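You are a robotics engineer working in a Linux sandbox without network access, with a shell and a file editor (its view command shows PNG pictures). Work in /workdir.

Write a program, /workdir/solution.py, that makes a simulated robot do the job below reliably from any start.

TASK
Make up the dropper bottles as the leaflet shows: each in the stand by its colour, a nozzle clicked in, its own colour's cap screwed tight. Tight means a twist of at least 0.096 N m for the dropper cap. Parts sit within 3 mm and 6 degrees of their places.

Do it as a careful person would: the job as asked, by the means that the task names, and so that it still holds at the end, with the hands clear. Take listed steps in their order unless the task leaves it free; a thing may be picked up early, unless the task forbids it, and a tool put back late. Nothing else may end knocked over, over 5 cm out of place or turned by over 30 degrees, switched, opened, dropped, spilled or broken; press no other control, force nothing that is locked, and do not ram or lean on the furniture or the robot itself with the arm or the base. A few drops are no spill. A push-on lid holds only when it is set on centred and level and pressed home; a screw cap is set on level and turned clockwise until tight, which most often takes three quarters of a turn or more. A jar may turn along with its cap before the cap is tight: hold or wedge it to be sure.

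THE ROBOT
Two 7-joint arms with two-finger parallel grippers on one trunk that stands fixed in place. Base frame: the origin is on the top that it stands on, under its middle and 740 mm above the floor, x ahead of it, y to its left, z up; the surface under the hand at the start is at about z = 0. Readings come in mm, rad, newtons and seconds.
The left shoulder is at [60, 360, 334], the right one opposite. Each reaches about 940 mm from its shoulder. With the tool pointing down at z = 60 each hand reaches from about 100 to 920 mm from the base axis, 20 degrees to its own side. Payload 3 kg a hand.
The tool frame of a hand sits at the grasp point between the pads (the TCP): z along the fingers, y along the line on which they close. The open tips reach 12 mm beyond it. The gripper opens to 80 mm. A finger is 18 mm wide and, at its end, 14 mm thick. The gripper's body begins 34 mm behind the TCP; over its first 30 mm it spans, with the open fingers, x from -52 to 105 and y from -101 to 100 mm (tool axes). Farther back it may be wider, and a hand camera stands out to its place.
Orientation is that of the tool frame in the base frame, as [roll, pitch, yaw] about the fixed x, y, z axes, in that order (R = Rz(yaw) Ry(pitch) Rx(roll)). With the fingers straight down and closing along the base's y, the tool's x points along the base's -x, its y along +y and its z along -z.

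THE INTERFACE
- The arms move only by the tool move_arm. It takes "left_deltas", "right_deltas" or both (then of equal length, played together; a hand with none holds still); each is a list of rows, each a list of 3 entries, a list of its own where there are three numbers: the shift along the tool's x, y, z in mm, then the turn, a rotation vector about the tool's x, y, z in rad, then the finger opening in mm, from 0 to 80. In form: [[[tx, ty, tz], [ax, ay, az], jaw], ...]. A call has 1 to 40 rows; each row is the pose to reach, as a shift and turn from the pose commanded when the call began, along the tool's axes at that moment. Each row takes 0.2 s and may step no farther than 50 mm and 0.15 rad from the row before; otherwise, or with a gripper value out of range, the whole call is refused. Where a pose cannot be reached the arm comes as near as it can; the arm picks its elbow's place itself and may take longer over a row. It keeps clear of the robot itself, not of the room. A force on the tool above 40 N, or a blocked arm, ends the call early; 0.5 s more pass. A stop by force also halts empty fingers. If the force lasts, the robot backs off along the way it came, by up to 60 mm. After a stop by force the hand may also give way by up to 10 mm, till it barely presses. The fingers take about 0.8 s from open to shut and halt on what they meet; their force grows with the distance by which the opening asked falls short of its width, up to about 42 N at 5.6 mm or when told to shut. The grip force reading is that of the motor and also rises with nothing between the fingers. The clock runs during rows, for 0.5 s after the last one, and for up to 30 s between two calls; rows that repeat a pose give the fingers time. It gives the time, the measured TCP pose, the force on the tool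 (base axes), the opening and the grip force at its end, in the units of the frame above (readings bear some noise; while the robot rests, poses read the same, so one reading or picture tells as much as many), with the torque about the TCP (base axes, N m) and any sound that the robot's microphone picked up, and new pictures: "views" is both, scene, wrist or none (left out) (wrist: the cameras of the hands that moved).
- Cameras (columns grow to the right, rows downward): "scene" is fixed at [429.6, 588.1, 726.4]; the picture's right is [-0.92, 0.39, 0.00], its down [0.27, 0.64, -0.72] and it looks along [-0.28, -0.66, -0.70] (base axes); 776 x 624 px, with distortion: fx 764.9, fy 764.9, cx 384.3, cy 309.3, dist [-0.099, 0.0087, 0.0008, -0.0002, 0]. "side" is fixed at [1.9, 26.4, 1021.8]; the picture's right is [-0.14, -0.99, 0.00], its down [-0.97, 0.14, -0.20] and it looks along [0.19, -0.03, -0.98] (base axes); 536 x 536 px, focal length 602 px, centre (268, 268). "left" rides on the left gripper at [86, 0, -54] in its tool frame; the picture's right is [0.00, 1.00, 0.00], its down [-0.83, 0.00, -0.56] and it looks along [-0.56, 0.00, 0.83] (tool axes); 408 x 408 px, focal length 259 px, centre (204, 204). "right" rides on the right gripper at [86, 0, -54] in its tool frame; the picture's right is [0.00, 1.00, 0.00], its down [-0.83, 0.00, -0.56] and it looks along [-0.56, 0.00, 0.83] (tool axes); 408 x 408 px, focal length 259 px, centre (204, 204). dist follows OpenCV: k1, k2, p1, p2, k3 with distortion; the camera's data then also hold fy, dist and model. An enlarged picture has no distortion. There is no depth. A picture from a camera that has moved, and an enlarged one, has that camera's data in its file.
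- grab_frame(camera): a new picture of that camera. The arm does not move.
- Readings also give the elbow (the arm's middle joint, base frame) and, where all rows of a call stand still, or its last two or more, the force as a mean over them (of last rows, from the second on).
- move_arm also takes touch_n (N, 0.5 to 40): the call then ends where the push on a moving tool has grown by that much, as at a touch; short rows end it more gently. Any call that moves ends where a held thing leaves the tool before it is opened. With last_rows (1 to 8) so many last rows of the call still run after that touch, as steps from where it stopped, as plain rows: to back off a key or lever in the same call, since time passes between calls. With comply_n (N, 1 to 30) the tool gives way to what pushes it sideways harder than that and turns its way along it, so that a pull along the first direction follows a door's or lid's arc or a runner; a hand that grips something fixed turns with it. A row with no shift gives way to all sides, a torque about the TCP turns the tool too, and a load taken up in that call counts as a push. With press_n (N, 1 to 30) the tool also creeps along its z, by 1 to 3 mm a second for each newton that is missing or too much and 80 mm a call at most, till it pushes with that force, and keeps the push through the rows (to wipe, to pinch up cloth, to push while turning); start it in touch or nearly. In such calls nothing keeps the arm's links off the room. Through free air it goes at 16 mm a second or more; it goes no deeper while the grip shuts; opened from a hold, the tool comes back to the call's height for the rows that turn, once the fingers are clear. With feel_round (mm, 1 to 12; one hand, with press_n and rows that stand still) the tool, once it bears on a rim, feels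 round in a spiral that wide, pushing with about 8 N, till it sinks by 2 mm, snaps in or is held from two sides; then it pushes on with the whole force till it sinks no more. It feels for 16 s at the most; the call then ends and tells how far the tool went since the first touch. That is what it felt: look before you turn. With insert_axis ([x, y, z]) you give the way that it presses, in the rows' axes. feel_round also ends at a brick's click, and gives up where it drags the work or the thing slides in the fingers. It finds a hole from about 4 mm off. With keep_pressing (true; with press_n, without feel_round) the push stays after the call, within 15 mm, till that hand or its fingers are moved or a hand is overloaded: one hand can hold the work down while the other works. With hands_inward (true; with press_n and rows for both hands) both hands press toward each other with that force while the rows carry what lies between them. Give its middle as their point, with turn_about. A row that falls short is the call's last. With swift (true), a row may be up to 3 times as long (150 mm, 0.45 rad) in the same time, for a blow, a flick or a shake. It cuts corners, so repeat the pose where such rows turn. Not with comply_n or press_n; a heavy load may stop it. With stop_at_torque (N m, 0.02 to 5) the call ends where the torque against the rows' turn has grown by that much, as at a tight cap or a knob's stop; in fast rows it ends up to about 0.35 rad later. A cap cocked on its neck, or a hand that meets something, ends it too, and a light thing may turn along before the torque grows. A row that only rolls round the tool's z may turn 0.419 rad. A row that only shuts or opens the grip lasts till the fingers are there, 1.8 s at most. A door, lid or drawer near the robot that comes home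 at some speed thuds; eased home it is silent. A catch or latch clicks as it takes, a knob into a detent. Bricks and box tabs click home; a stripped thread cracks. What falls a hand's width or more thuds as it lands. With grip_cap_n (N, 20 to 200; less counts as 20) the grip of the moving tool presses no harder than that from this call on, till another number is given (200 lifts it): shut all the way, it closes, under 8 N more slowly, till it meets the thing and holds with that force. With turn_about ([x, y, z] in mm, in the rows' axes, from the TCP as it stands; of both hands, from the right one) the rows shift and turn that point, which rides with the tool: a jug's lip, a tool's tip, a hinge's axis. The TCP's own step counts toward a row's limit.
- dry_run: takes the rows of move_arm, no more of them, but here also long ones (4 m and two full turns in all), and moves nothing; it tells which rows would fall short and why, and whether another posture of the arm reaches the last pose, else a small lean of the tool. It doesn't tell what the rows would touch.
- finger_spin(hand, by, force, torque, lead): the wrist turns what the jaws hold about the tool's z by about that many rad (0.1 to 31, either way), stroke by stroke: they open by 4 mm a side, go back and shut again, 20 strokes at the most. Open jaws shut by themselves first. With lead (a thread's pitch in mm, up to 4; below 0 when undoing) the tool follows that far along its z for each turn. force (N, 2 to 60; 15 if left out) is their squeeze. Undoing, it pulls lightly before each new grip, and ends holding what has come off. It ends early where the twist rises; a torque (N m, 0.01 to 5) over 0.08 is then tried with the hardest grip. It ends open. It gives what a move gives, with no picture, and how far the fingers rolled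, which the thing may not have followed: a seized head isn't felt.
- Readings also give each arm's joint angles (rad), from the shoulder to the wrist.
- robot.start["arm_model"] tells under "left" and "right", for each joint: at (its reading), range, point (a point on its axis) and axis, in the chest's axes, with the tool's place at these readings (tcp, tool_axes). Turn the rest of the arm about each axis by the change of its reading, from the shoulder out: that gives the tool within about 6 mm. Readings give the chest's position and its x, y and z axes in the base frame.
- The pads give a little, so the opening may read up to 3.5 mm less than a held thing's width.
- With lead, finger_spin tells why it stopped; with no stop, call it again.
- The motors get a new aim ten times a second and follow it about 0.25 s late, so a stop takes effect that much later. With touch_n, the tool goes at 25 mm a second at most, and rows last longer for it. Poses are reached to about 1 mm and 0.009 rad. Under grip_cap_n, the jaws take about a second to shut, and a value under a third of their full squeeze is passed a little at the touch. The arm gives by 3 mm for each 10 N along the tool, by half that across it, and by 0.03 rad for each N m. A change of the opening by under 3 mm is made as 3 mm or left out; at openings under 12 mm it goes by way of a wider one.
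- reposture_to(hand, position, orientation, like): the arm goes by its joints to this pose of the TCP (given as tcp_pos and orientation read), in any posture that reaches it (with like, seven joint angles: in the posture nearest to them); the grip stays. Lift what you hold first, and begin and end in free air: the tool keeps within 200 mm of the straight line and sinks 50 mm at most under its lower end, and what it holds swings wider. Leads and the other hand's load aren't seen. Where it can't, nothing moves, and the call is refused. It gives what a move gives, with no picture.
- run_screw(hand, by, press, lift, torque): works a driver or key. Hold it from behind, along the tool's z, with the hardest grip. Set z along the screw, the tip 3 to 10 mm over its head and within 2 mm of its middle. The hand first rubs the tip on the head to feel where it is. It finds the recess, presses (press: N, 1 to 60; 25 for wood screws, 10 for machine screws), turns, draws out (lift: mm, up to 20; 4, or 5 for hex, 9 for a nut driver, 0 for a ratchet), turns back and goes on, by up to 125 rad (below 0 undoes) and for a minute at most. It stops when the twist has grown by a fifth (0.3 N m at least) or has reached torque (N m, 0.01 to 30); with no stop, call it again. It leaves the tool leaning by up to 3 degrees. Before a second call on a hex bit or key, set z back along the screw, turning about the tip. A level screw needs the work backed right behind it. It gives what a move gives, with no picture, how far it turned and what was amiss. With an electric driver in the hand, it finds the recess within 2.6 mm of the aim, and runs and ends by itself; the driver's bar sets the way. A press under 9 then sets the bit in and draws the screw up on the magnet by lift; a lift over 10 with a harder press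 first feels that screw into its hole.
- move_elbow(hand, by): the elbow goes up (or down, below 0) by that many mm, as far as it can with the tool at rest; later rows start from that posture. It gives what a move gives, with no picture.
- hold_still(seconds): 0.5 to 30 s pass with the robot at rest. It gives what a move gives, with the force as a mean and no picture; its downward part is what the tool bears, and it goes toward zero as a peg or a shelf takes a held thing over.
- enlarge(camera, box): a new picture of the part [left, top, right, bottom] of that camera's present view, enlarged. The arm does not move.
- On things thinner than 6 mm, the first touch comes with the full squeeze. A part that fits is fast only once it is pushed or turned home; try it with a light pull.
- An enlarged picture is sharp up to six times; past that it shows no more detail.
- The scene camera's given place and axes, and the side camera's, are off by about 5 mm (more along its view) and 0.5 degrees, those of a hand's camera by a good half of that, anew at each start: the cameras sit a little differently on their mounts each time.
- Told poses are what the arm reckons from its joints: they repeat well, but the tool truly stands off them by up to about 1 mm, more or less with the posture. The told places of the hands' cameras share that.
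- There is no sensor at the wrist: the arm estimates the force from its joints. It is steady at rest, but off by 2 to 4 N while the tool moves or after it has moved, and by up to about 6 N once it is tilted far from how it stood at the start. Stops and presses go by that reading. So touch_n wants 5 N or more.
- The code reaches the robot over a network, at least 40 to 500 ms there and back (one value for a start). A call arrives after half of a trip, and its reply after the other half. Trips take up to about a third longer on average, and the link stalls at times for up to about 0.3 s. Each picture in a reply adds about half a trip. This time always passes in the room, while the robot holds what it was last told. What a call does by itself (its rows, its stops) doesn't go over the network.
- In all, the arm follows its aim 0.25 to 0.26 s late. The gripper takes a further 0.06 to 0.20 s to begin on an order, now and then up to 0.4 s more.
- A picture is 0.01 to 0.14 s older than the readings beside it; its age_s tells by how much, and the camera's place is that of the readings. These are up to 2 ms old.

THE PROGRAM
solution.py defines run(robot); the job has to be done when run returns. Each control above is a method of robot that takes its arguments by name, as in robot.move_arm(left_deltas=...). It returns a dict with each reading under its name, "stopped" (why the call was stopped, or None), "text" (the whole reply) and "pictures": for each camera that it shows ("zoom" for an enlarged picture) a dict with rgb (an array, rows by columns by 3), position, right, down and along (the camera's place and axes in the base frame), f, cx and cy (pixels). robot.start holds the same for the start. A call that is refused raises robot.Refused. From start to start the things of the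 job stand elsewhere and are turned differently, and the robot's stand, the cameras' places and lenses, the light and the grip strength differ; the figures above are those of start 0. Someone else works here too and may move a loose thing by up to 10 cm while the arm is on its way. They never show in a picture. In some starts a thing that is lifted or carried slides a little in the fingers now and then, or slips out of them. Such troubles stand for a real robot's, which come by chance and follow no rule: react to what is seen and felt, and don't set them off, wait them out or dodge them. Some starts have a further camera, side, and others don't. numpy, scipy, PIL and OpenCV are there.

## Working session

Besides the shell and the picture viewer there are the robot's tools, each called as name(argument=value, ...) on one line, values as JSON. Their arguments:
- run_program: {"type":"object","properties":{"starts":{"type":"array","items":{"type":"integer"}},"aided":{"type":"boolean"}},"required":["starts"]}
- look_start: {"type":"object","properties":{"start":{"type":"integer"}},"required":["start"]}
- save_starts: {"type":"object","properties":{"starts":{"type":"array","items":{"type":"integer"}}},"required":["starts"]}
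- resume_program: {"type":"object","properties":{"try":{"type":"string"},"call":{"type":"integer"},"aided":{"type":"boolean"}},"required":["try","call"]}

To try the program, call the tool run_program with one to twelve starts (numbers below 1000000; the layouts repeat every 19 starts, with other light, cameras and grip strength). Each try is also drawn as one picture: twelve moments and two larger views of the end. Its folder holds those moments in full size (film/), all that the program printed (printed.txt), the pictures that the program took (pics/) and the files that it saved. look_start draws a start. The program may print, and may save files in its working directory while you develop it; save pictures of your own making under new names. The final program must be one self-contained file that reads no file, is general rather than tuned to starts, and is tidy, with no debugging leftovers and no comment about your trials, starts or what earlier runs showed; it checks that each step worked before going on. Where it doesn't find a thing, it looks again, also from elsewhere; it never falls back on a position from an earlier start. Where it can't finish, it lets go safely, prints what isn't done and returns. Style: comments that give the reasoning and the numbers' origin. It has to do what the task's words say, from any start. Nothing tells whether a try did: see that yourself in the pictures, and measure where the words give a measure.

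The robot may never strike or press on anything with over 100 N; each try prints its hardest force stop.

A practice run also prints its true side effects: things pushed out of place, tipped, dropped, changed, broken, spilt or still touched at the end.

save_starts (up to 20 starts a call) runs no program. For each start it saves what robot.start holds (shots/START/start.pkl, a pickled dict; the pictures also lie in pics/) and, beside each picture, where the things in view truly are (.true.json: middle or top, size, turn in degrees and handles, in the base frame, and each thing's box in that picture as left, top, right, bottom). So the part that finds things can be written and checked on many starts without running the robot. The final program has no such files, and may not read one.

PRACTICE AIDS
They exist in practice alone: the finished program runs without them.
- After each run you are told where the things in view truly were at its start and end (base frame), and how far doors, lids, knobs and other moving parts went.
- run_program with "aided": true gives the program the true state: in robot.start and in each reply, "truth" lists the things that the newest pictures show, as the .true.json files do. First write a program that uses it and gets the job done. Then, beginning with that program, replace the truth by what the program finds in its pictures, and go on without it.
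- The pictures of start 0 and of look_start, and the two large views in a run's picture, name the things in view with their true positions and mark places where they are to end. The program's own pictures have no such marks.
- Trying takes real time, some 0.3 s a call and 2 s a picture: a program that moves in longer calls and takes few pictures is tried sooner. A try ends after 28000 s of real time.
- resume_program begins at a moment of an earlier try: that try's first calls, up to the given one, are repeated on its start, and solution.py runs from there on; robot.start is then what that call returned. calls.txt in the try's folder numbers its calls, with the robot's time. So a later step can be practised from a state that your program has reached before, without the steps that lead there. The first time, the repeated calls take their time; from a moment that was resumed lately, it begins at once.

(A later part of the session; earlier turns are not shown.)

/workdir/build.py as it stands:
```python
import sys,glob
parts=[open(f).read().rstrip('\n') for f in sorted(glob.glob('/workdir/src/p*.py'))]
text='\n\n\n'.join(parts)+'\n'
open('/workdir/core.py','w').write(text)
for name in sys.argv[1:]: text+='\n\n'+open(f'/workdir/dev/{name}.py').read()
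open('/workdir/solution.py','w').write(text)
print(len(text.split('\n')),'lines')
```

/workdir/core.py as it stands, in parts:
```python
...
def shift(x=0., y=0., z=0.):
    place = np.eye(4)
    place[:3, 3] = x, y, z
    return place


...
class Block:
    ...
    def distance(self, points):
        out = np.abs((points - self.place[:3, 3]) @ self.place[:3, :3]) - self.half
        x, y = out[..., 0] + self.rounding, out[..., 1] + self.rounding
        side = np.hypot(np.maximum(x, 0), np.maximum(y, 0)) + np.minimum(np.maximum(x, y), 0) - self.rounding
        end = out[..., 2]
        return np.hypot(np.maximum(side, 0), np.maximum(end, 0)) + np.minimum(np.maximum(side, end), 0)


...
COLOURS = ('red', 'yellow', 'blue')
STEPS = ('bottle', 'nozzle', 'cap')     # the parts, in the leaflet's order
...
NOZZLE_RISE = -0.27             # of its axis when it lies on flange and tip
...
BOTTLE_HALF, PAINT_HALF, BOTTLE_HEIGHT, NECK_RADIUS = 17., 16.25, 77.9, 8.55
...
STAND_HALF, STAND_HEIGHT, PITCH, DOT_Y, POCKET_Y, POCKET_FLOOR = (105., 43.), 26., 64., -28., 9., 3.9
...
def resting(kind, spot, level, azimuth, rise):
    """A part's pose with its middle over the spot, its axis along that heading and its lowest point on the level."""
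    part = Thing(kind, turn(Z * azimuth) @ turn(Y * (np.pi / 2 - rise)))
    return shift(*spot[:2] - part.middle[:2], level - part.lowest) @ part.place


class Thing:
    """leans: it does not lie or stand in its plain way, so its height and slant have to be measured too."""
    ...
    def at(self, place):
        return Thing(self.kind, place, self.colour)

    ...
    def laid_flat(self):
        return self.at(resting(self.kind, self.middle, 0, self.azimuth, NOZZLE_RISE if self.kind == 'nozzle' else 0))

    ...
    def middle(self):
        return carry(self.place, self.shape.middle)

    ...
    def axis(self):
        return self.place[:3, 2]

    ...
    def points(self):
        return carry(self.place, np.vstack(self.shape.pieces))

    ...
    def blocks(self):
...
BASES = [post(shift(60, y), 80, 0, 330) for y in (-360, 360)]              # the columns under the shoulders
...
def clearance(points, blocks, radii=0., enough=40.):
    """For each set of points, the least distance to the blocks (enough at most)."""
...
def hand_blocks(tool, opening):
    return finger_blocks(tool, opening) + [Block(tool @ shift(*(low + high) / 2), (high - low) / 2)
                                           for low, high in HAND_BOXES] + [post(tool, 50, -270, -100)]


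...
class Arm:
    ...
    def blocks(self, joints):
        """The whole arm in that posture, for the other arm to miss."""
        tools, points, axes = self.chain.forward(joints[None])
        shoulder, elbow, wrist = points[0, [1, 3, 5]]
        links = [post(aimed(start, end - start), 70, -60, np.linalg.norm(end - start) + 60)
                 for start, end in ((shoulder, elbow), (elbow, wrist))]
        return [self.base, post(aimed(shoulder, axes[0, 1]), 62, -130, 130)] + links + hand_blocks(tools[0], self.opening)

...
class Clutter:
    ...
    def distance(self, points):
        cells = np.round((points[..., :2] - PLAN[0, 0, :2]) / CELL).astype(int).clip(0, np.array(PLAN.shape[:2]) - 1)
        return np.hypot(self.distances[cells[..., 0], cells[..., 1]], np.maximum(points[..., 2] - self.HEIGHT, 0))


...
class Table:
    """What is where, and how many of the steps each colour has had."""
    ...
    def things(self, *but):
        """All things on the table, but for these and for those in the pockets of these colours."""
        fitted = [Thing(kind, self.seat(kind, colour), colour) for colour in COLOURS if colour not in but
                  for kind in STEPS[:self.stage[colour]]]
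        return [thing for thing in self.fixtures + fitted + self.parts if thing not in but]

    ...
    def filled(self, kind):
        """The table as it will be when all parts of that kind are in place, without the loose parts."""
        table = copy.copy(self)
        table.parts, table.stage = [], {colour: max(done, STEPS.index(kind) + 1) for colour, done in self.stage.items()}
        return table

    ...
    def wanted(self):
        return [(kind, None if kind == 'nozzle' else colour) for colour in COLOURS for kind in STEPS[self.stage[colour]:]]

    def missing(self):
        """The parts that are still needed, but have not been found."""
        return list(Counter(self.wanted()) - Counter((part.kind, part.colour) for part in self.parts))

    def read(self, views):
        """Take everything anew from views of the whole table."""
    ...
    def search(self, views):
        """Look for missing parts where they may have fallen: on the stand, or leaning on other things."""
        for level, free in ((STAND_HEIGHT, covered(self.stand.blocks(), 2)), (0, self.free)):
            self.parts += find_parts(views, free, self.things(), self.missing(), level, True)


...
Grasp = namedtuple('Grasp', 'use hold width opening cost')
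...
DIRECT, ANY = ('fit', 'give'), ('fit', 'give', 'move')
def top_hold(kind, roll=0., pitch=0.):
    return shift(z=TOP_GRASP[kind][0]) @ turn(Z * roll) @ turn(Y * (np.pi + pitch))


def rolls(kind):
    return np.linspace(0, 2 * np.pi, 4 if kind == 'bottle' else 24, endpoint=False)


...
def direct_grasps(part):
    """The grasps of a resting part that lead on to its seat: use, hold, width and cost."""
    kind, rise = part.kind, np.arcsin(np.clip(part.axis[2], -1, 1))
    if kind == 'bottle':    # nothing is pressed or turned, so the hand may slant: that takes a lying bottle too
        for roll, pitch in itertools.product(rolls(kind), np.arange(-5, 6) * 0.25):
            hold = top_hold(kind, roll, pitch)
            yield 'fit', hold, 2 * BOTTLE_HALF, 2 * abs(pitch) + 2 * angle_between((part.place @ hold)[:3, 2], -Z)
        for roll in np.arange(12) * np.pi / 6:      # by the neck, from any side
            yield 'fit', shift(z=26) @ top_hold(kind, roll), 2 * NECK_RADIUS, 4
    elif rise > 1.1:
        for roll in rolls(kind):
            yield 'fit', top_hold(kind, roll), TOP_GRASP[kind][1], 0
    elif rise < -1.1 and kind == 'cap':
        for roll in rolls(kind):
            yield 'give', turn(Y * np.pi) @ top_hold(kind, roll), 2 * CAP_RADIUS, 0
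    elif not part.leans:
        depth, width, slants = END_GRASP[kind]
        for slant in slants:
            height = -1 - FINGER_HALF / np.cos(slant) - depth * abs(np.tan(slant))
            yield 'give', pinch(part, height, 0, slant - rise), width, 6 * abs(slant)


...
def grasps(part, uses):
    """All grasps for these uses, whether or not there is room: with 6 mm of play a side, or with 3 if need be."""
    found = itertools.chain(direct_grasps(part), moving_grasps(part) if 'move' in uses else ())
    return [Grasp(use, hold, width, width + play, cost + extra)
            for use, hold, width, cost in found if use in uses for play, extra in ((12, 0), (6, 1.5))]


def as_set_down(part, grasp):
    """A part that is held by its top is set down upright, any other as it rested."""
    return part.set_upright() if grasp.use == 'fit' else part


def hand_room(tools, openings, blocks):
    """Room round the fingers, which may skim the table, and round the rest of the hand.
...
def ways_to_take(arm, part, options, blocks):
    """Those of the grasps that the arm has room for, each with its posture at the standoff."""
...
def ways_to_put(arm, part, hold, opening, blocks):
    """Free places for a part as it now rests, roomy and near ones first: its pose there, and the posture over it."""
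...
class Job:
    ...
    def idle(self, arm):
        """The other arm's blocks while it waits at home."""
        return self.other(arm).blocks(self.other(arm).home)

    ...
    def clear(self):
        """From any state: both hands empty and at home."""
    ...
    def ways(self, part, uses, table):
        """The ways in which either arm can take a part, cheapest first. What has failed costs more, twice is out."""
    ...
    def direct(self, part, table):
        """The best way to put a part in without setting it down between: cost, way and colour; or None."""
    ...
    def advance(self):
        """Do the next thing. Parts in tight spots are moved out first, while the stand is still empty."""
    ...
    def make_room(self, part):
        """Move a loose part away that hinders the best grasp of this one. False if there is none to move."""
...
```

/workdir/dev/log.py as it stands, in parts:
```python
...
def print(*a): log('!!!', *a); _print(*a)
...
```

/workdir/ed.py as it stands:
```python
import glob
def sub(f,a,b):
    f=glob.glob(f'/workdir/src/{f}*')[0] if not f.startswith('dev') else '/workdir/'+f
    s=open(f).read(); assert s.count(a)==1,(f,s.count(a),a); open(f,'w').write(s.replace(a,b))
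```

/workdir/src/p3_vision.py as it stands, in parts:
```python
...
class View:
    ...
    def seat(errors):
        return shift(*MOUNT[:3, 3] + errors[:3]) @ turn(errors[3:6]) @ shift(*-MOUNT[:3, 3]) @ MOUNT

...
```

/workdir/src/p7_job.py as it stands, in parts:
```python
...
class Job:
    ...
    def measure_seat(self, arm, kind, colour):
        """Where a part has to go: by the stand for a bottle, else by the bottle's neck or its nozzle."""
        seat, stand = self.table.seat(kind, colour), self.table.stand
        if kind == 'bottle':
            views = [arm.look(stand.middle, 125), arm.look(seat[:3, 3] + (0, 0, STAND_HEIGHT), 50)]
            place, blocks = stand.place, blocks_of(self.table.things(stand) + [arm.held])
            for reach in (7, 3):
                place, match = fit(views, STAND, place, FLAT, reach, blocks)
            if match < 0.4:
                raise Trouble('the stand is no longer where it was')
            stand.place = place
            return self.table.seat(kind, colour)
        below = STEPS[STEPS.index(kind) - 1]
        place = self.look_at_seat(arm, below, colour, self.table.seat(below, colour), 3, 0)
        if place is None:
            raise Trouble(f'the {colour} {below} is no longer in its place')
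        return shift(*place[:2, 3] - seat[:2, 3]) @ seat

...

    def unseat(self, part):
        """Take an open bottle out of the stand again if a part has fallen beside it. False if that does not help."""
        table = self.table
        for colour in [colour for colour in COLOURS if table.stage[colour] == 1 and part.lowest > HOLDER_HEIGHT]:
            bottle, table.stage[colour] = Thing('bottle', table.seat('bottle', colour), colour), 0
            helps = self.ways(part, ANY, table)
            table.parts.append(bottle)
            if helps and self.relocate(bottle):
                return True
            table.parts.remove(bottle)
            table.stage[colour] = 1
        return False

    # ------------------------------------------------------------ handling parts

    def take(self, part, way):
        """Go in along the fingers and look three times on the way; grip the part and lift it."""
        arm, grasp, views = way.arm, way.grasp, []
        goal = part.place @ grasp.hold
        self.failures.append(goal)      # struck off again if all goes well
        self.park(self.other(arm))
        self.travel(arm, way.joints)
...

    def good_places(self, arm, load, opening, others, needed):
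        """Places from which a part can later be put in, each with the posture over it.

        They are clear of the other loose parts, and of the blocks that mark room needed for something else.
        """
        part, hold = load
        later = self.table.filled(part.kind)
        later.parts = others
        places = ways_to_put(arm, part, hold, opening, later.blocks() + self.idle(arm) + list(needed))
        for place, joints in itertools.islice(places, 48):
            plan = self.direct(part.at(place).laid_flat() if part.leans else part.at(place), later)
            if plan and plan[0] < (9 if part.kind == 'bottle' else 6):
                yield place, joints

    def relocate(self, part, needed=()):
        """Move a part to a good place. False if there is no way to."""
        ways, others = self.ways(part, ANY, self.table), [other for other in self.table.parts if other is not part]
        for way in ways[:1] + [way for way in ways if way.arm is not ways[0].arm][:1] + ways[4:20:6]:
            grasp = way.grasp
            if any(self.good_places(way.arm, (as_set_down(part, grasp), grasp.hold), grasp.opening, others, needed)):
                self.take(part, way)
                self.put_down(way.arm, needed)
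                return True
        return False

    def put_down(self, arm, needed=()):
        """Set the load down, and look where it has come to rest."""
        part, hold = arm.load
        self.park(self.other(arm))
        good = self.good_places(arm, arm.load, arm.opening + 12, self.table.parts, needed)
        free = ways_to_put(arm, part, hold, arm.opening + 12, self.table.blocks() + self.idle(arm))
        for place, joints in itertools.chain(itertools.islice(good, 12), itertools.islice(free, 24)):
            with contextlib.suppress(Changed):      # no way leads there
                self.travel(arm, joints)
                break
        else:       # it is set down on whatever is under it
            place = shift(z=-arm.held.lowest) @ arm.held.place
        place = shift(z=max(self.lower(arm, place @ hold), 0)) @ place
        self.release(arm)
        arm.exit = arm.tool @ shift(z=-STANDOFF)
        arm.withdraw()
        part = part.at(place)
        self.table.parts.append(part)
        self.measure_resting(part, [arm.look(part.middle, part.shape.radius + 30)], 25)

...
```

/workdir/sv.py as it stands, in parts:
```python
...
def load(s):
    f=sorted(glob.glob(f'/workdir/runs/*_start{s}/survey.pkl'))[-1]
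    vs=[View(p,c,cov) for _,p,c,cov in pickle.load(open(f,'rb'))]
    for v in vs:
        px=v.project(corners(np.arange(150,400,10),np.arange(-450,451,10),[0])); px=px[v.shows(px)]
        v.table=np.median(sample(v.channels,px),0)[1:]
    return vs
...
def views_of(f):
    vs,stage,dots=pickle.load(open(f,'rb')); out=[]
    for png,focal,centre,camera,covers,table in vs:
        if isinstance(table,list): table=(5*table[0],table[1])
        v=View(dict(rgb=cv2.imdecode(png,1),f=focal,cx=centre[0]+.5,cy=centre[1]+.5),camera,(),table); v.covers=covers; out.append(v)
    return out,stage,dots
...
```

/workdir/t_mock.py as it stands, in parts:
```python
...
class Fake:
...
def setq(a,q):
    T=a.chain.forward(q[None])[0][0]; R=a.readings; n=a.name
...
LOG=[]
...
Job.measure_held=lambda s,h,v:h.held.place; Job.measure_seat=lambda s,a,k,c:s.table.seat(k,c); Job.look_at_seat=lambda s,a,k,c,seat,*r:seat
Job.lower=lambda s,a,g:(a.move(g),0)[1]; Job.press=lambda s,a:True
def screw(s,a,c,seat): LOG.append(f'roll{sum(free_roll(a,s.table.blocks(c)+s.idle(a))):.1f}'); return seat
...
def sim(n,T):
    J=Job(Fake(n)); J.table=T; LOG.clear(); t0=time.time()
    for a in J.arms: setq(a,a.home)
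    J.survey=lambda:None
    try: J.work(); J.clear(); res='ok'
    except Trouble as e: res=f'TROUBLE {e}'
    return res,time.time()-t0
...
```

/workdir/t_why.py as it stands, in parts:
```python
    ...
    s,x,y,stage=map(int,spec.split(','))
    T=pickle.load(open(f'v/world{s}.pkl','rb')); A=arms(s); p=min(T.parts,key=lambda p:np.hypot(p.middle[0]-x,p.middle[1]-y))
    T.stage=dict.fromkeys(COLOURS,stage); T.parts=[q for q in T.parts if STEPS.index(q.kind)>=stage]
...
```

```bash
cd /workdir && ls runs/038_start22/survey* runs/038_start26/survey* | tr '\n' ' '; cat > /tmp/x.py <<'E'
import sys
from t_mock import *
for a in sys.argv[1:]:
    s,k=map(int,a.split(':'))
    vs,stage,dots=views_of(f'runs/038_start{s}/survey{k}.pkl'); T=Table(); T.stage=dict(stage); T.dots=dots; t0=time.time(); T.read(vs)
    if T.missing(): print('missing',T.missing()); T.search(vs)
    print('==',s,stage,round(time.time()-t0),[f'{p} {p.middle.round()} {p.axis} {"L"*p.leans}' for p in T.parts if p.kind=='bottle' or p.leans],T.missing())
    del vs
    res,t=sim(s,T); print(res,round(t),' '.join(LOG).replace('> ','>'),flush=True)
E
PYTHONPATH=.:$PYTHONPATH python /tmp/x.py 22:5 19:1 > /tmp/o0.txt 2>&1 & PYTHONPATH=.:$PYTHONPATH python /tmp/x.py 26:2 34:1 > /tmp/o1.txt 2>&1; wait; cat /tmp/o0.txt /tmp/o1.txt | cut -c1-420
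```

```text
runs/038_start22/survey1.pkl runs/038_start22/survey10.pkl runs/038_start22/survey11.pkl runs/038_start22/survey12.pkl runs/038_start22/survey13.pkl runs/038_start22/survey2.pkl runs/038_start22/survey3.pkl runs/038_start22/survey4.pkl runs/038_start22/survey5.pkl runs/038_start22/survey6.pkl runs/038_start22/survey7.pkl runs/038_start22/survey8.pkl runs/038_start22/survey9.pkl runs/038_start26/survey1.pkl runs/038_start26/survey2.pkl runs/038_start26/survey3.pkl runs/038_start26/survey4.pkl runs/038_start26/survey5.pkl runs/038_start26/survey6.pkl runs/038_start26/survey7.pkl runs/038_start26/survey8.pkl runs/038_start26/survey9.pkl == 22 {'red': 1, 'yellow': 0, 'blue': 0} 10 ['yellow bottle [237. 250.  17.] [-0.66  0.75  0.  ] ', 'blue bottle [243.  24.  28.] [ 0.74 -0.59  0.33] L'] []
TROUBLE there is no way to take the yellow bottle 48 
== 19 {'red': 0, 'yellow': 0, 'blue': 0} 11 ['blue bottle [237. 222.  38.] [-0.01 -0.    1.  ] ', 'red bottle [128. 237.  39.] [-0.01  0.    1.  ] ', 'yellow bottle [321. 211.  38.] [-0.01 -0.    1.  ] '] []
Traceback (most recent call last):
  File "/tmp/x.py", line 9, in <module>
    res,t=sim(s,T); print(res,round(t),' '.join(LOG).replace('> ','>'),flush=True)
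          ~~~^^^^^
  File "/workdir/t_mock.py", line 41, in sim
    try: J.work(); J.clear(); res='ok'
         ~~~~~~^^
  File "/workdir/core.py", line 2022, in work
    self.advance()
    ~~~~~~~~~~~~^^
  File "/workdir/core.py", line 1683, in advance
    self.put_in(way.arm if way.grasp.use == 'fit' else self.hand_over(way.arm, colour), colour)
    ~~~~~~~~~~~^^^^^^^^^^^^^^^^^^^^^^^^^^^^^^^^^^^^^^^^^^^^^^^^^^^^^^^^^^^^^^^^^^^^^^^^^^^^^^^^
  File "/workdir/core.py", line 1851, in put_in
    arm.load = part, self.check_hold(arm, planned)
                     ~~~~~~~~~~~~~~~^^^^^^^^^^^^^^
  File "/workdir/core.py", line 1581, in check_hold
    place, _ = fit([view], part.shape, taken, spread, 3, finger_blocks(arm.tool, arm.opening), arm.tool[:3, :3])
               ~~~^^^^^^^^^^^^^^^^^^^^^^^^^^^^^^^^^^^^^^^^^^^^^^^^^^^^^^^^^^^^^^^^^^^^^^^^^^^^^^^^^^^^^^^^^^^^^^
  File "/workdir/core.py", line 412, in fit
    points, pixels, normals = outline(view, shape, place, blocks)
                              ~~~~~~~^^^^^^^^^^^^^^^^^^^^^^^^^^^^
  File "/workdir/core.py", line 356, in outline
    spacing = max(1.5, shape.radius * view.scale(carry(place, shape.middle)) / 25)
                                      ^^^^^^^^^^
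AttributeError: 'NoneType' object has no attribute 'scale'
== 26 {'red': 0, 'yellow': 1, 'blue': 1} 8 ['red bottle [274. 111.  17.] [-0.99 -0.11 -0.  ] '] []
TROUBLE there is no way to take the red bottle 1 
== 34 {'red': 0, 'yellow': 0, 'blue': 0} 11 ['blue bottle [280. 377.  38.] [-0.   -0.01  1.  ] ', 'red bottle [178. 427.  39.] [-0.01 -0.    1.  ] ', 'yellow bottle [385. 336.  39.] [-0. -0.  1.] '] []
Traceback (most recent call last):
  File "/tmp/x.py", line 9, in <module>
    res,t=sim(s,T); print(res,round(t),' '.join(LOG).replace('> ','>'),flush=True)
          ~~~^^^^^
  File "/workdir/t_mock.py", line 41, in sim
    try: J.work(); J.clear(); res='ok'
         ~~~~~~^^
  File "/workdir/core.py", line 2022, in work
    self.advance()
    ~~~~~~~~~~~~^^
  File "/workdir/core.py", line 1683, in advance
    self.put_in(way.arm if way.grasp.use == 'fit' else self.hand_over(way.arm, colour), colour)
    ~~~~~~~~~~~^^^^^^^^^^^^^^^^^^^^^^^^^^^^^^^^^^^^^^^^^^^^^^^^^^^^^^^^^^^^^^^^^^^^^^^^^^^^^^^^
  File "/workdir/core.py", line 1851, in put_in
    arm.load = part, self.check_hold(arm, planned)
                     ~~~~~~~~~~~~~~~^^^^^^^^^^^^^^
  File "/workdir/core.py", line 1581, in check_hold
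    place, _ = fit([view], part.shape, taken, spread, 3, finger_blocks(arm.tool, arm.opening), arm.tool[:3, :3])
               ~~~^^^^^^^^^^^^^^^^^^^^^^^^^^^^^^^^^^^^^^^^^^^^^^^^^^^^^^^^^^^^^^^^^^^^^^^^^^^^^^^^^^^^^^^^^^^^^^
  File "/workdir/core.py", line 412, in fit
    points, pixels, normals = outline(view, shape, place, blocks)
                              ~~~~~~~^^^^^^^^^^^^^^^^^^^^^^^^^^^^
  File "/workdir/core.py", line 356, in outline
    spacing = max(1.5, shape.radius * view.scale(carry(place, shape.middle)) / 25)
                                      ^^^^^^^^^^
AttributeError: 'NoneType' object has no attribute 'scale'
```

```bash
cd /workdir && sed -i 's/^Job.lower=/Job.check_hold=lambda s,a,p:p\nJob.lower=/' t_mock.py && cat > /tmp/x.py <<'E'
import sys
from t_mock import *
for a in sys.argv[1:]:
    s,k=map(int,a.split(':'))
    vs,stage,dots=views_of(f'runs/038_start{s}/survey{k}.pkl'); T=Table(); T.stage=dict(stage); T.dots=dots; T.read(vs); pickle.dump(T,open(f'v/t{s}.pkl','wb'))
    J=Job(Fake(s)); J.table=T
    for a in J.arms: setq(a,a.home)
    print(s,'stand',T.stand.place[:2,3],T.stand.place[:2,0],T.dots)
    for p in T.parts:
        if p.kind!='bottle': continue
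        W=J.ways(p,ANY,T); print(p,p.middle,Counter((w.arm.name,w.grasp.use) for w in W),[round(w.cost,1) for w in W[:6]])
        print('  direct',J.direct(p,T), J.direct(p,T.filled('bottle')))
        others=[o for o in T.parts if o is not p]
        for w in W[:1]+W[4:20:6]:
            g=w.grasp; later=T.filled('bottle'); later.parts=others; q=as_set_down(p,g)
            pl=list(itertools.islice(ways_to_put(w.arm,q,g.hold,g.opening,later.blocks()+J.idle(w.arm)),48))
            print('  ',w.arm.name,g.use,len(pl),[(lambda d:d and round(d[0],1))(J.direct(q.at(x),later)) for x,_ in pl[:48:4]])
E
PYTHONPATH=.:$PYTHONPATH python /tmp/x.py 22:5 > /tmp/o0.txt 2>&1 & PYTHONPATH=.:$PYTHONPATH python /tmp/x.py 26:2  > /tmp/o1.txt 2>&1; wait; cat /tmp/o0.txt /tmp/o1.txt | cut -c1-320
```

```text
22 stand [311.29   5.5 ] [ 0. -1.] ('red', 'yellow', 'blue')
yellow bottle [236.92 249.55  16.53] Counter({('right', 'move'): 48, ('left', 'move'): 12}) [np.float64(0.3), np.float64(0.7), np.float64(0.8), np.float64(0.8), np.float64(1.1), np.float64(1.1)]
  direct None None
   right move 48 [None, None, None, None, None, None, None, None, None, None, None, None]
   right move 48 [None, None, None, None, None, None, None, None, None, None, None, None]
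   right move 48 [None, None, None, None, None, None, None, None, None, None, None, None]
   right move 48 [None, None, None, None, None, None, None, None, None, None, None, None]
blue bottle [242.61  24.37  28.3 ] Counter() []
  direct None None
26 stand [290.97  13.92] [-1.    0.05] ('red', 'yellow', 'blue')
red bottle [273.94 110.85  16.69] Counter() []
  direct None None
```

```bash
cd /workdir && cat > /tmp/x.py <<'E'
from t_mock import *
s=26;T=pickle.load(open(f'v/t{s}.pkl','rb')); J=Job(Fake(s)); J.table=T
for a in J.arms: setq(a,a.home)
p=[p for p in T.parts if p.kind=='bottle'][0]; print(p.place, p.lowest)
for g in grasps(p,['fit']):
    tool=p.place@g.hold
    if tool[2,2]<-.8 and g.opening>42: print(tool[:3,2],tool[:3,1],tool[2,3],hand_room([tool],[g.opening],[]),hand_room([tool],[g.opening],T.blocks(p)))
for g in grasps(p,['move'])[:0]: pass
gs=grasps(p,['move']); print(len(gs)); f,h=hand_room([p.place@g.hold for g in gs],[g.opening for g in gs],T.blocks(p)); print(f.max(),h.max())
print([(str(t),round(float(t.blocks()[0].distance(p.middle)))) for t in T.things(p)], T.clutter.distance(p.middle))
E
PYTHONPATH=.:$PYTHONPATH python /tmp/x.py
```

```text
[[  0.     0.11  -0.99 312.65]
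 [  0.    -0.99  -0.11 115.16]
 [ -1.    -0.    -0.    16.75]
 [  0.     0.     0.     1.  ]] -0.3657074667991126
[ 0.31  0.04 -0.95] [ 0.11 -0.99 -0.  ] 16.67626116631985 (array([40.]), array([20.])) (array([8.09]), array([-10.13]))
[ 0.54  0.06 -0.84] [ 0.11 -0.99 -0.  ] 16.67626116631985 (array([40.]), array([20.])) (array([6.6]), array([-13.07]))
[ 0.54  0.06 -0.84] [-0.11  0.99  0.  ] 16.67626116631985 (array([40.]), array([-3.8])) (array([6.6]), array([-13.07]))
[ 0.31  0.04 -0.95] [-0.11  0.99  0.  ] 16.67626116631985 (array([40.]), array([20.])) (array([8.09]), array([-10.13]))
108
17.5779573282069 -2.9192978428266976
[('stand', 53), ('holder', 295), ('yellow bottle', 88), ('blue bottle', 92), ('red cap', 377), ('nozzle', 236), ('nozzle', 337), ('blue cap', 292), ('yellow cap', 357), ('nozzle', 265)] 290.3815612792969
```

```bash
cd /workdir && cat > /tmp/e.py <<'E'
from ed import sub
sub('p6', '''    if kind == 'bottle':    # nothing is pressed or turned, so the hand may slant: that takes a lying bottle too
        for roll, pitch in itertools.product(rolls(kind), np.arange(-5, 6) * 0.25):
''', '''    if kind == 'bottle':
        # Nothing is pressed or turned, so the hand may slant as far as it clears the table beside an upright bottle:
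        # 0.75 rad with the camera below, 1.25 with it above. These two take a lying bottle too.
        for roll, pitch in itertools.product(rolls(kind), np.arange(-3, 6) * 0.25):
''')
s=open('src/p7_job.py').read()
a=s.index('    def unseat(self, part):'); b=s.index('    # ------------------------------------------------------------ handling parts')
s=s[:a]+'''    def unseat(self, part):
        """Take open bottles out of the stand again if they bar the way to a fallen part. False if none do."""
        table, emptied = self.table, copy.copy(self.table)
        colours = [colour for colour in COLOURS if table.stage[colour] == 1]
        for chosen in (chosen for count in range(4) for chosen in itertools.combinations(colours, count)):
            emptied.stage = table.stage | dict.fromkeys(chosen, 0)
            if ways := self.ways(part, ANY, emptied):
                break
        else:
            return False
        for colour in chosen:
            bottle, table.stage[colour] = Thing('bottle', table.seat('bottle', colour), colour), 0
            table.parts.append(bottle)
            if not self.relocate(bottle, hand_blocks(part.place @ ways[0].grasp.hold, ways[0].grasp.opening)):
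                table.parts.remove(bottle)
                table.stage[colour] = 1
                return False
        return bool(chosen)

'''+s[b:]
a=s.index('    def good_places(self'); b=s.index('    def put_down(self')
s=s[:a]+'''    def is_handy(self, part, table):
        """Whether a part can be put in with ease from where it rests, or be set upright if it is a lying bottle."""
        if part.kind == 'bottle' and part.axis[2] < 0.9:
            return any(way.cost < 8 for way in self.ways(part, ['fit'], table))
        plan = self.direct(part, table)
        return plan and plan[0] < (9 if part.kind == 'bottle' else 6)

    def good_places(self, arm, load, opening, others, needed):
        """Handy places for a load, each with the posture over it.

        They are clear of the other loose parts, and of the blocks that mark room needed for something else.
        """
        part, hold = load
        later = self.table.filled(part.kind)
        later.parts = others
        places = ways_to_put(arm, part, hold, opening, later.blocks() + self.idle(arm) + list(needed))
        for place, joints in itertools.islice(places, 48):
            if self.is_handy(part.at(place).laid_flat() if part.leans else part.at(place), later):
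                yield place, joints

    def relocate(self, part, needed=()):
        """Move a part to a good place. False if there is no way to."""
        ways, others = self.ways(part, ANY, self.table), [other for other in self.table.parts if other is not part]
        # The best few of each arm are tried, for a bottle first those that leave it upright.
        groups = [[way for way in ways if way.arm is arm and (part.kind == 'bottle' and way.grasp.use != 'fit') == lies]
                  for lies in (False, True) for arm in self.arms]
        for way in [way for pair in (groups[:2], groups[2:]) for way in sorted(pair[0][:9:4] + pair[1][:9:4], key=first)]:
            grasp = way.grasp
            if any(self.good_places(way.arm, (as_set_down(part, grasp), grasp.hold), grasp.opening, others, needed)):
                self.take(part, way)
                self.put_down(way.arm, needed)
                return True
        return False

'''+s[b:]
open('src/p7_job.py','w').write(s)
sub('p7', '''        ways, others = self.ways(part, ANY, self.table), [other for other in self.table.parts if other is not part]
        # The best few of each arm are tried, for a bottle first those that leave it upright.
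        groups = [[way for way in ways if way.arm is arm and (part.kind == 'bottle' and way.grasp.use != 'fit') == lies]
                  for lies in (False, True) for arm in self.arms]
        for way in [way for pair in (groups[:2], groups[2:]) for way in sorted(pair[0][:9:4] + pair[1][:9:4], key=first)]:
            grasp = way.grasp
            if any(self.good_places(way.arm, (as_set_down(part, grasp), grasp.hold), grasp.opening, others, needed)):
                self.take(part, way)
                self.put_down(way.arm, needed)
                return True
        return False
''', '''        others = [other for other in self.table.parts if other is not part]
        for uses in (['fit'], ['move']) if part.kind == 'bottle' else [ANY]:    # a bottle is best set upright at once
            ways = self.ways(part, uses, self.table)
            for way in sorted((way for arm in self.arms for way in [w for w in ways if w.arm is arm][:9:4]), key=first):
                load = as_set_down(part, way.grasp), way.grasp.hold
                if any(self.good_places(way.arm, load, way.grasp.opening, others, needed)):
                    self.take(part, way)
                    self.put_down(way.arm, needed)
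                    return True
        return False
''')
E
PYTHONPATH=.:$PYTHONPATH python /tmp/e.py; python build.py log; cat > /tmp/x.py <<'E'
import sys
from t_mock import *
for s in map(int,sys.argv[1:]):
    T=pickle.load(open(f'v/t{s}.pkl','rb'))
    res,t=sim(s,T); print(s,res,round(t),' '.join(LOG).replace('> ','>')[:900],flush=True)
E
PYTHONPATH=.:$PYTHONPATH python /tmp/x.py 22 > /tmp/o0.txt 2>&1 & PYTHONPATH=.:$PYTHONPATH python /tmp/x.py 26  > /tmp/o1.txt 2>&1; wait; cat /tmp/o0.txt /tmp/o1.txt | cut -c1-320
```

```text
2167 lines
22 ok 40 
   yellow bottle[237. 250.] r:move/34/0.3 >>PUT[260. 240.] 
   yellow bottle[260. 240.] r:fit/34/3.5 >>>>PUT[220. 280.] 
   yellow bottle[220. 280.] r:fit/34/1.3 >>>
   red bottle[320.  70.] r:fit/34/0.3 >PUT[260. 240.] 
   yellow bottle[320.   6.] r:fit/34/0.3 >PUT[380. 240.] 
   blue bottle[243.  24.] l:move/35/8.8 >>>>PUT[220. 160.] 
   red bottle[260. 240.] r:fit/34/0.3 >>
   yellow bottle[380. 240.] r:fit/34/0.3 >
   blue bottle[220. 160.] r:fit/34/4.4 >>>>>
   nozzle[ 210. -149.] l:give/12/0.3 >>meet[390.  10. 106.] >>>>>>
   nozzle[ 285. -219.] l:give/12/0.5 >>meet[390. -60. 106.] >>>>>>
   nozzle[340. 360.] r:give/12/1.9 >>>meet[390. -13. 105.] >>>>>>>>
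   red cap[ 421. -317.] l:give/26/0.4 >>>meet[390.  80. 106.] >>>>>>>>>roll5.0 
   blue cap[ 271. -319.] l:give/26/1.8 >>meet[ 390. -270.  106.] >>>>>>>roll5.1 
   yellow cap[ 189. -293.] l:give/26/3.5 >>meet[ 390. -196.  104.] >
26 ok 24 
   yellow bottle[290.   5.] r:fit/34/0.3 >PUT[260. 360.] 
   red bottle[274. 111.] r:move/34/0.7 >>PUT[300. 200.] 
   yellow bottle[260. 360.] r:fit/34/0.3 >
   red bottle[300. 200.] r:fit/34/3.6 >>>>
   nozzle[ 124. -116.] l:give/12/0.4 >>meet[390.  10. 106.] >>>>>>
   nozzle[ 250. -137.] l:give/12/0.8 >>meet[390.  10. 106.] >>>>>>>>
   nozzle[ 438. -191.] r:fit/12/3.6 >>>>>>
   red cap[ 373. -279.] l:give/26/0.3 >>meet[390.  80. 106.] >>>>>>>>roll5.0 
   blue cap[ 247. -203.] l:give/26/0.3 >>meet[ 390. -200.  106.] >>>>>>roll5.0 
   yellow cap[ 232. -269.] l:give/26/3.0 >>meet[ 390. -270.  106.] >>>>>>roll5.1 >
```

```bash
cd /workdir && ls v/world*.pkl | tr '\n' ' ' && cat > t_fall.py <<'E'
# mock: one part has fallen somewhere near its carrying path; does the planner get that step done?
import sys
from t_mock import *
kind=sys.argv[1]; rng=np.random.default_rng(int(sys.argv[2])); N=int(sys.argv[3])
worlds=[12,13,14,15,16,17,19,22,23,24,26,27,29,30,37]
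for n in range(N):
    s=worlds[rng.integers(len(worlds))]; T=pickle.load(open(f'v/world{s}.pkl','rb')); T.bumps=[]
    J=Job(Fake(s)); J.table=T; LOG.clear(); t0=time.time()
    for a in J.arms: setq(a,a.home)
    k=STEPS.index(kind); done=rng.integers(3); order=list(rng.permutation(COLOURS))
    T.stage={str(c):k+(order.index(c)<done) for c in COLOURS}
    parts=[]
    for p in T.parts:
        if (p.kind,p.colour) in list(Counter(T.wanted())-Counter((q.kind,q.colour) for q in parts)): parts.append(p)
    T.parts=parts; p=[p for p in parts if p.kind==kind][0]; T.parts.remove(p)
    seat=T.seat(kind,p.colour or str(order[2]))[:3,3]
    while True:
        spot=p.middle+(seat-p.middle)*rng.uniform(0,1)+rng.normal(0,45,3)
        level=STAND_HEIGHT if T.stand.blocks()[0].distance(np.r_[spot[:2],5])<-8 else 0
        q=p.at(resting(kind,spot,level,rng.uniform(0,7),NOZZLE_RISE*(kind=='nozzle')))
        if clearance(q.points[None]+(0,0,.5),T.blocks()+BASES)[0]>0: break
    T.parts.append(q); where=f'{q.middle.round()} az={q.azimuth:.1f} stand{T.stand.blocks()[0].distance(q.middle):.0f}'
    try:
        for _ in range(14):
            if min(T.stage.values())>k: res='ok'; break
            J.advance()
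        else: res='LOOP'
    except Trouble as e: res=f'TROUBLE {e}'
    text=' '.join(LOG).replace('> ','>')
    print(s,done,where,res,round(time.time()-t0),'takes',text.count('\n')-(3-done),'SHORT'*('SHORT' in text),flush=True)
E
timeout 560 python t_fall.py bottle 1 24 > /tmp/o0.txt 2>&1 & timeout 560 python t_fall.py nozzle 2 24 > /tmp/o1.txt 2>&1; wait; cat /tmp/o0.txt; echo; cat /tmp/o1.txt
```

```text
v/world0.pkl v/world1.pkl v/world10.pkl v/world11.pkl v/world12.pkl v/world13.pkl v/world14.pkl v/world15.pkl v/world16.pkl v/world17.pkl v/world19.pkl v/world2.pkl v/world22.pkl v/world23.pkl v/world24.pkl v/world26.pkl v/world27.pkl v/world29.pkl v/world3.pkl v/world30.pkl v/world33.pkl v/world34.pkl v/world35.pkl v/world37.pkl v/world4.pkl v/world5.pkl v/world6.pkl v/world7.pkl v/world8.pkl v/world9.pkl 22 1 [164.  90.  17.] az=-0.5 stand105 ok 11 takes 3 
15 1 [280. 394.  17.] az=-0.8 stand136 ok 10 takes 3 
13 0 [308. 168.  17.] az=-1.0 stand111 ok 15 takes 3 
12 0 [201.  55.  17.] az=1.9 stand38 ok 16 takes 3 
26 0 [234. 109.  17.] az=-0.5 stand49 ok 10 takes 1 
13 2 [173. 113.  17.] az=-0.3 stand90 ok 9 takes 3 
26 2 [216. 117.  17.] az=-1.2 stand56 ok 4 takes 1 
19 2 [155. 215.  17.] az=1.1 stand83 ok 10 takes 3 
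12 1 [378. 227.  17.] az=0.2 stand39 ok 10 takes 2 
37 2 [334.   6.  17.] az=2.2 stand38 TROUBLE there is no free way for the left arm 18 takes 4 
12 2 [186. 319.  17.] az=0.5 stand140 TROUBLE there is no way to take the blue bottle 7 takes 1 
30 0 [312. 153.  17.] az=2.6 stand102 ok 16 takes 2 
16 1 [226. 256.  17.] az=-1.0 stand70 ok 10 takes 2 
26 1 [230. 206.  17.] az=-0.9 stand146 ok 6 takes 0 
27 1 [277. 197.  17.] az=-2.6 stand33 ok 14 takes 2 
23 0 [294. 180.  17.] az=0.7 stand68 ok 21 takes 4 
17 0 [259. 171.  17.] az=-1.0 stand40 ok 14 takes 3 
17 0 [278. 243.  17.] az=1.9 stand104 ok 14 takes 3 
19 0 [160. 219.  17.] az=0.4 stand88 TROUBLE there is no way to take the blue bottle 13 takes 1 
16 2 [152. 140.  17.] az=0.8 stand29 ok 14 takes 4 
24 1 [245. 252.  17.] az=2.2 stand74 ok 11 takes 2 
24 0 [248. 239.  17.] az=2.4 stand66 ok 16 takes 2 
37 0 [322.  28.  17.] az=-1.9 stand58 ok 20 takes 3 
23 1 [358. 170.  17.] az=1.9 stand79 ok 12 takes 2 

29 0 [225. 124.   6.] az=1.3 stand111 ok 9 takes 1 
30 0 [ 344. -123.    6.] az=-1.6 stand86 ok 8 takes 1 
37 1 [ 191. -195.    6.] az=1.4 stand92 ok 6 takes 1 
19 2 [365. -34.   6.] az=0.0 stand93 ok 4 takes 1 
16 2 [163.  59.   6.] az=0.3 stand27 ok 12 takes 1 
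37 2 [ 261. -157.    6.] az=-1.5 stand47 ok 4 takes 1 
37 1 [ 222. -160.    6.] az=3.1 stand54 ok 6 takes 1 
15 0 [325. 125.   6.] az=1.0 stand50 ok 27 takes 4 
37 0 [ 174. -146.    6.] az=0.4 stand45 ok 11 takes 2 
16 0 [334.  39.   6.] az=-1.6 stand54 TROUBLE there is no way to take the nozzle 10 takes -1 
23 2 [274. -13.   6.] az=0.6 stand35 ok 6 takes 2 
13 0 [302. -92.   6.] az=-2.4 stand62 ok 13 takes 3 
17 0 [ 326. -106.    6.] az=-1.8 stand159 ok 11 takes 2 
24 1 [ 341. -156.    6.] az=-1.4 stand148 ok 7 takes 1 
16 2 [ 293. -152.    6.] az=-1.3 stand133 ok 2 takes 0 
13 2 [360. -47.   6.] az=0.4 stand12 ok 4 takes 1 
16 0 [303.  86.   6.] az=-0.1 stand29 TROUBLE there is no way to take the nozzle 11 takes -1 
22 2 [380.  41.   6.] az=1.7 stand25 TROUBLE there is no way to take the nozzle 4 takes 0 
14 1 [ 331. -150.    6.] az=-0.0 stand14 ok 13 takes 5 
30 0 [341. -70.   6.] az=0.4 stand35 ok 11 takes 2 
14 0 [401. -75.   6.] az=0.6 stand29 ok 14 takes 5 
17 0 [322. -73.   6.] az=0.6 stand126 ok 11 takes 2 
19 0 [294.  53.   6.] az=0.2 stand68 ok 23 takes 4 
12 0 [352. -60.   6.] az=1.8 stand165 ok 25 takes 3 
```

```bash
cd /workdir && cat > /tmp/e.py <<'E'
from ed import sub
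sub('p7', '''            if not self.direct(part, table.filled(part.kind)) and self.relocate(part):
''', '''            if not self.direct(part, table.filled(part.kind)) and (self.relocate(part) or self.unseat(part)):
''')
sub('p7', "        if not any(self.make_room(part) or self.unseat(part) for part in due):", "        if not any(self.make_room(part) for part in due):")
sub('p7', '''        """Do the next thing. Parts in tight spots are moved out first, while the stand is still empty."""''',
 '''        """Do the next thing. Parts in tight spots are moved out first, before more is built up beside them."""''')
E
PYTHONPATH=.:$PYTHONPATH python /tmp/e.py; python build.py log; (timeout 500 python t_mock.py q 12 14 15 16 19 > /tmp/o0.txt 2>&1 & timeout 500 python t_mock.py q 22 23 34 37 30 > /tmp/o1.txt 2>&1; wait); cat /tmp/o0.txt /tmp/o1.txt | cut -c1-150
```

```text
2167 lines
Traceback (most recent call last):
  File "/workdir/t_mock.py", line 47, in <module>
    res,t=sim(n,pickle.load(open(f'v/world{n}.pkl','rb')))
          ~~~^^^^^^^^^^^^^^^^^^^^^^^^^^^^^^^^^^^^^^^^^^^^^
  File "/workdir/t_mock.py", line 42, in sim
    try: J.work(); J.clear(); res='ok'
         ~~~~~~^^
  File "/workdir/core.py", line 2038, in work
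    self.advance()
    ~~~~~~~~~~~~^^
  File "/workdir/core.py", line 1676, in advance
    if not self.direct(part, table.filled(part.kind)) and (self.relocate(part) or self.unseat(part)):
           ~~~~~~~~~~~^^^^^^^^^^^^^^^^^^^^^^^^^^^^^^^
  File "/workdir/core.py", line 1661, in direct
    ways = self.ways(part, DIRECT, table)
  File "/workdir/core.py", line 1647, in ways
    for way in ways_to_take(arm, part, options, table.blocks(part) + self.idle(arm)):
                                                ~~~~~~~~~~~~^^^^^^
  File "/workdir/core.py", line 1137, in blocks
    return ROBOT + self.bumps + seen
                   ^^^^^^^^^^
AttributeError: 'Table' object has no attribute 'bumps'
Traceback (most recent call last):
  File "/workdir/t_mock.py", line 47, in <module>
    res,t=sim(n,pickle.load(open(f'v/world{n}.pkl','rb')))
          ~~~^^^^^^^^^^^^^^^^^^^^^^^^^^^^^^^^^^^^^^^^^^^^^
  File "/workdir/t_mock.py", line 42, in sim
    try: J.work(); J.clear(); res='ok'
         ~~~~~~^^
  File "/workdir/core.py", line 2038, in work
    self.advance()
    ~~~~~~~~~~~~^^
  File "/workdir/core.py", line 1676, in advance
    if not self.direct(part, table.filled(part.kind)) and (self.relocate(part) or self.unseat(part)):
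           ~~~~~~~~~~~^^^^^^^^^^^^^^^^^^^^^^^^^^^^^^^
  File "/workdir/core.py", line 1661, in direct
    ways = self.ways(part, DIRECT, table)
  File "/workdir/core.py", line 1647, in ways
    for way in ways_to_take(arm, part, options, table.blocks(part) + self.idle(arm)):
                                                ~~~~~~~~~~~~^^^^^^
  File "/workdir/core.py", line 1137, in blocks
    return ROBOT + self.bumps + seen
                   ^^^^^^^^^^
AttributeError: 'Table' object has no attribute 'bumps'
```

```bash
cd /workdir && cat > mkworlds.py <<'E'
from sv import *
import re,sys
for f in sorted(glob.glob('runs/03[78]_*/survey1.pkl'))[int(sys.argv[1])::2]:
    s=int(re.search(r'start(\d+)',f).group(1)); vs,stage,dots=views_of(f); T=Table(); T.read(vs)
    if T.missing(): print(s,T.missing())
    pickle.dump(T,open(f'v/world{s}.pkl','wb'))
E
python mkworlds.py 0 & python mkworlds.py 1; wait; (timeout 420 python t_mock.py q 12 14 15 16 19 > /tmp/o0.txt 2>&1 & timeout 420 python t_mock.py q 22 23 34 37 30 > /tmp/o1.txt 2>&1; wait); cat /tmp/o0.txt /tmp/o1.txt | cut -c1-150
```

```text
== 12 ok 24 
   nozzle[470. -22.] r:move/19/2.2 >>>>PUT[ 340. -320.] 
   nozzle[107.  34.] r:move/31/6.3 >>>>PUT[ 260. -240.] 
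== 14 ok 30 
   red cap[ 346. -383.] l:move/26/0.4 >>>PUT[ 380. -360.] 
   nozzle[ 369. -184.] l:move/31/2.8 >>>>PUT[340. 120.] 
   nozzle[ 154. -246.] l:move/31/3.6 >>>PUT[340. 280.] 
   yellow cap[ 248. -323.] l:move/26/1.7 >>>>>>PUT[ 260. -360.] 
   blue cap[ 413. -223.] l:move/26/3.1 >>>>PUT[380.  40.] 
== 15 ok 25 
   nozzle[460.  28.] r:move/33/3.7 >>>>PUT[ 380. -240.] 
   nozzle[ 97. 127.] r:move/19/1.8 >>>>PUT[ 300. -120.] 
   yellow cap[110. -22.] r:move/43/8.0 >>>PUT[ 220. -240.] 
== 16 TROUBLE there is no way to take the red bottle 13 

   nozzle[ 306. -110.] l:move/25/3.4 >>>>PUT[ 300. -360.] 
   blue bottle[232. 331.] r:fit/34/1.5 >
== 19 ok 35 
   yellow cap[ 257. -365.] l:move/26/2.9 >>>PUT[ 300. -360.] 
   nozzle[ 137. -170.] l:move/33/3.8 >>>>>>PUT[300.  80.] 
   nozzle[326. -87.] l:move/17/1.9 >>>>>>PUT[300. 120.] 
== 22 ok 23 
   nozzle[415.  12.] r:move/33/4.3 >>>>PUT[340. 360.] 
   red cap[ 402. -242.] l:move/26/0.3 >>>>PUT[ 420. -320.] 
== 23 ok 25 
   nozzle[200. -95.] l:move/17/0.3 >>>>>PUT[ 260. -360.] 
   yellow cap[  85. -121.] l:move/26/0.9 >>>>>>PUT[ 420. -360.] 
== 34 ok 25 
   yellow cap[110. -21.] r:move/43/7.8 >>>PUT[ 260. -240.] 
   nozzle[460.  30.] r:move/33/3.7 >>>>PUT[ 420. -240.] 
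   nozzle[ 97. 128.] r:move/19/1.8 >>>>PUT[ 300. -120.] 
== 37 ok 33 
   nozzle[ 263. -169.] l:move/17/0.3 >>>PUT[ 260. -360.] 
   nozzle[ 342. -179.] l:move/19/4.1 >>>PUT[380. 200.] 
== 30 ok 25 
   red cap[ 527. -289.] r:move/43/4.8 >>>>>>PUT[300. 320.] 
```

```bash
cd /workdir && cat > /tmp/x.py <<'E'
from t_mock import *
for s in (16,35):
    T=pickle.load(open(f'v/world{s}.pkl','rb')); J=Job(Fake(s)); J.table=T
    for a in J.arms: setq(a,a.home)
    print([(str(p),p.middle.round()) for p in T.parts if p.kind=='bottle'])
    p=[p for p in T.parts if str(p)=='red bottle'][0]; print(p.place[:2,0])
    old=copy.copy(T); 
    for name,bl in (('all',T.blocks(p)),('noclutter',[b for b in T.blocks(p) if b is not T.clutter]),('bare',[b for b in T.filled('bottle').blocks() if b is not T.clutter])):
        opts=[Grasp('fit',top_hold('bottle',r,pt),34,40,0) for r in rolls('bottle') for pt in np.arange(-5,6)*.25]+[g for g in grasps(p,['fit']) if g.width<20]
        for a in J.arms:
            W=ways_to_take(a,p,opts,bl+J.idle(a)); print(name,a.name,[((p.place@w.grasp.hold)[:3,2].round(2).tolist(),w.grasp.width,round(float(w.cost),1)) for w in W][:6])
E
PYTHONPATH=.:$PYTHONPATH python /tmp/x.py
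```

```text
[('red bottle', array([159., 450.,  39.])), ('blue bottle', array([232., 331.,  38.])), ('yellow bottle', array([325., 252.,  38.]))]
[0.96 0.27]
all left []
all right []
noclutter left [([-0.81, -0.23, -0.54], 34, 3.9), ([-0.91, -0.26, -0.32], 34, 1.7)]
noclutter right []
bare left [([-0.81, -0.23, -0.54], 34, 3.9), ([-0.91, -0.26, -0.32], 34, 1.7)]
bare right []
[('red bottle', array([159., 449.,  39.])), ('blue bottle', array([233., 330.,  39.])), ('yellow bottle', array([325., 251.,  39.]))]
[0.97 0.25]
all left []
all right []
noclutter left [([-0.81, -0.21, -0.54], 34, 4.1), ([-0.92, -0.23, -0.32], 34, 1.9)]
noclutter right []
bare left [([-0.81, -0.21, -0.54], 34, 4.0), ([-0.92, -0.23, -0.32], 34, 1.8)]
bare right []
```

```bash
cd /workdir && cat > /tmp/e.py <<'E'
from ed import sub
sub('p6', '''        for roll in np.arange(12) * np.pi / 6:      # by the neck, from any side
            yield 'fit', shift(z=26) @ top_hold(kind, roll), 2 * NECK_RADIUS, 4
''', '''        # The neck of an upright bottle can be taken from any side, with the fingers just over the shoulder.
        for roll, pitch in itertools.product(np.arange(18) * np.pi / 9, (0, 0.5, 0.8, 1.1, 1.3) if rise > 1.4 else ()):
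            yield 'fit', shift(z=26 + 2 * (pitch > 0)) @ top_hold(kind, roll, pitch), 2 * NECK_RADIUS, 4 + 2 * pitch
''')
E
PYTHONPATH=.:$PYTHONPATH python /tmp/e.py; python build.py log; (timeout 420 python t_mock.py v 16 15 > /tmp/o0.txt 2>&1 & timeout 420 python t_mock.py v 35 34 > /tmp/o1.txt 2>&1; wait); cat /tmp/o0.txt /tmp/o1.txt | grep -e == -e bottle | cut -c1-150
```

```text
2168 lines
== 16 TROUBLE there is no way to take the nozzle 24 
   yellow bottle[325. 252.] r:fit/34/0.3 >>
   blue bottle[232. 331.] r:fit/34/1.5 >
   red bottle[159. 450.] l:fit/17/8.4 >>>
== 15 ok 26 
   blue bottle[281. 375.] r:fit/34/0.3 >
   yellow bottle[386. 334.] r:fit/34/0.3 >
   red bottle[179. 426.] r:fit/34/5.5 >>
== 35 TROUBLE there is no way to take the nozzle 27 
   yellow bottle[325. 251.] r:fit/34/0.3 >>
   blue bottle[233. 330.] r:fit/34/1.6 >
   red bottle[159. 449.] l:fit/17/8.4 >>>
== 34 ok 28 
   blue bottle[280. 377.] r:fit/34/0.3 >
   yellow bottle[385. 336.] r:fit/34/0.3 >
   red bottle[178. 427.] r:fit/34/5.6 >>
```

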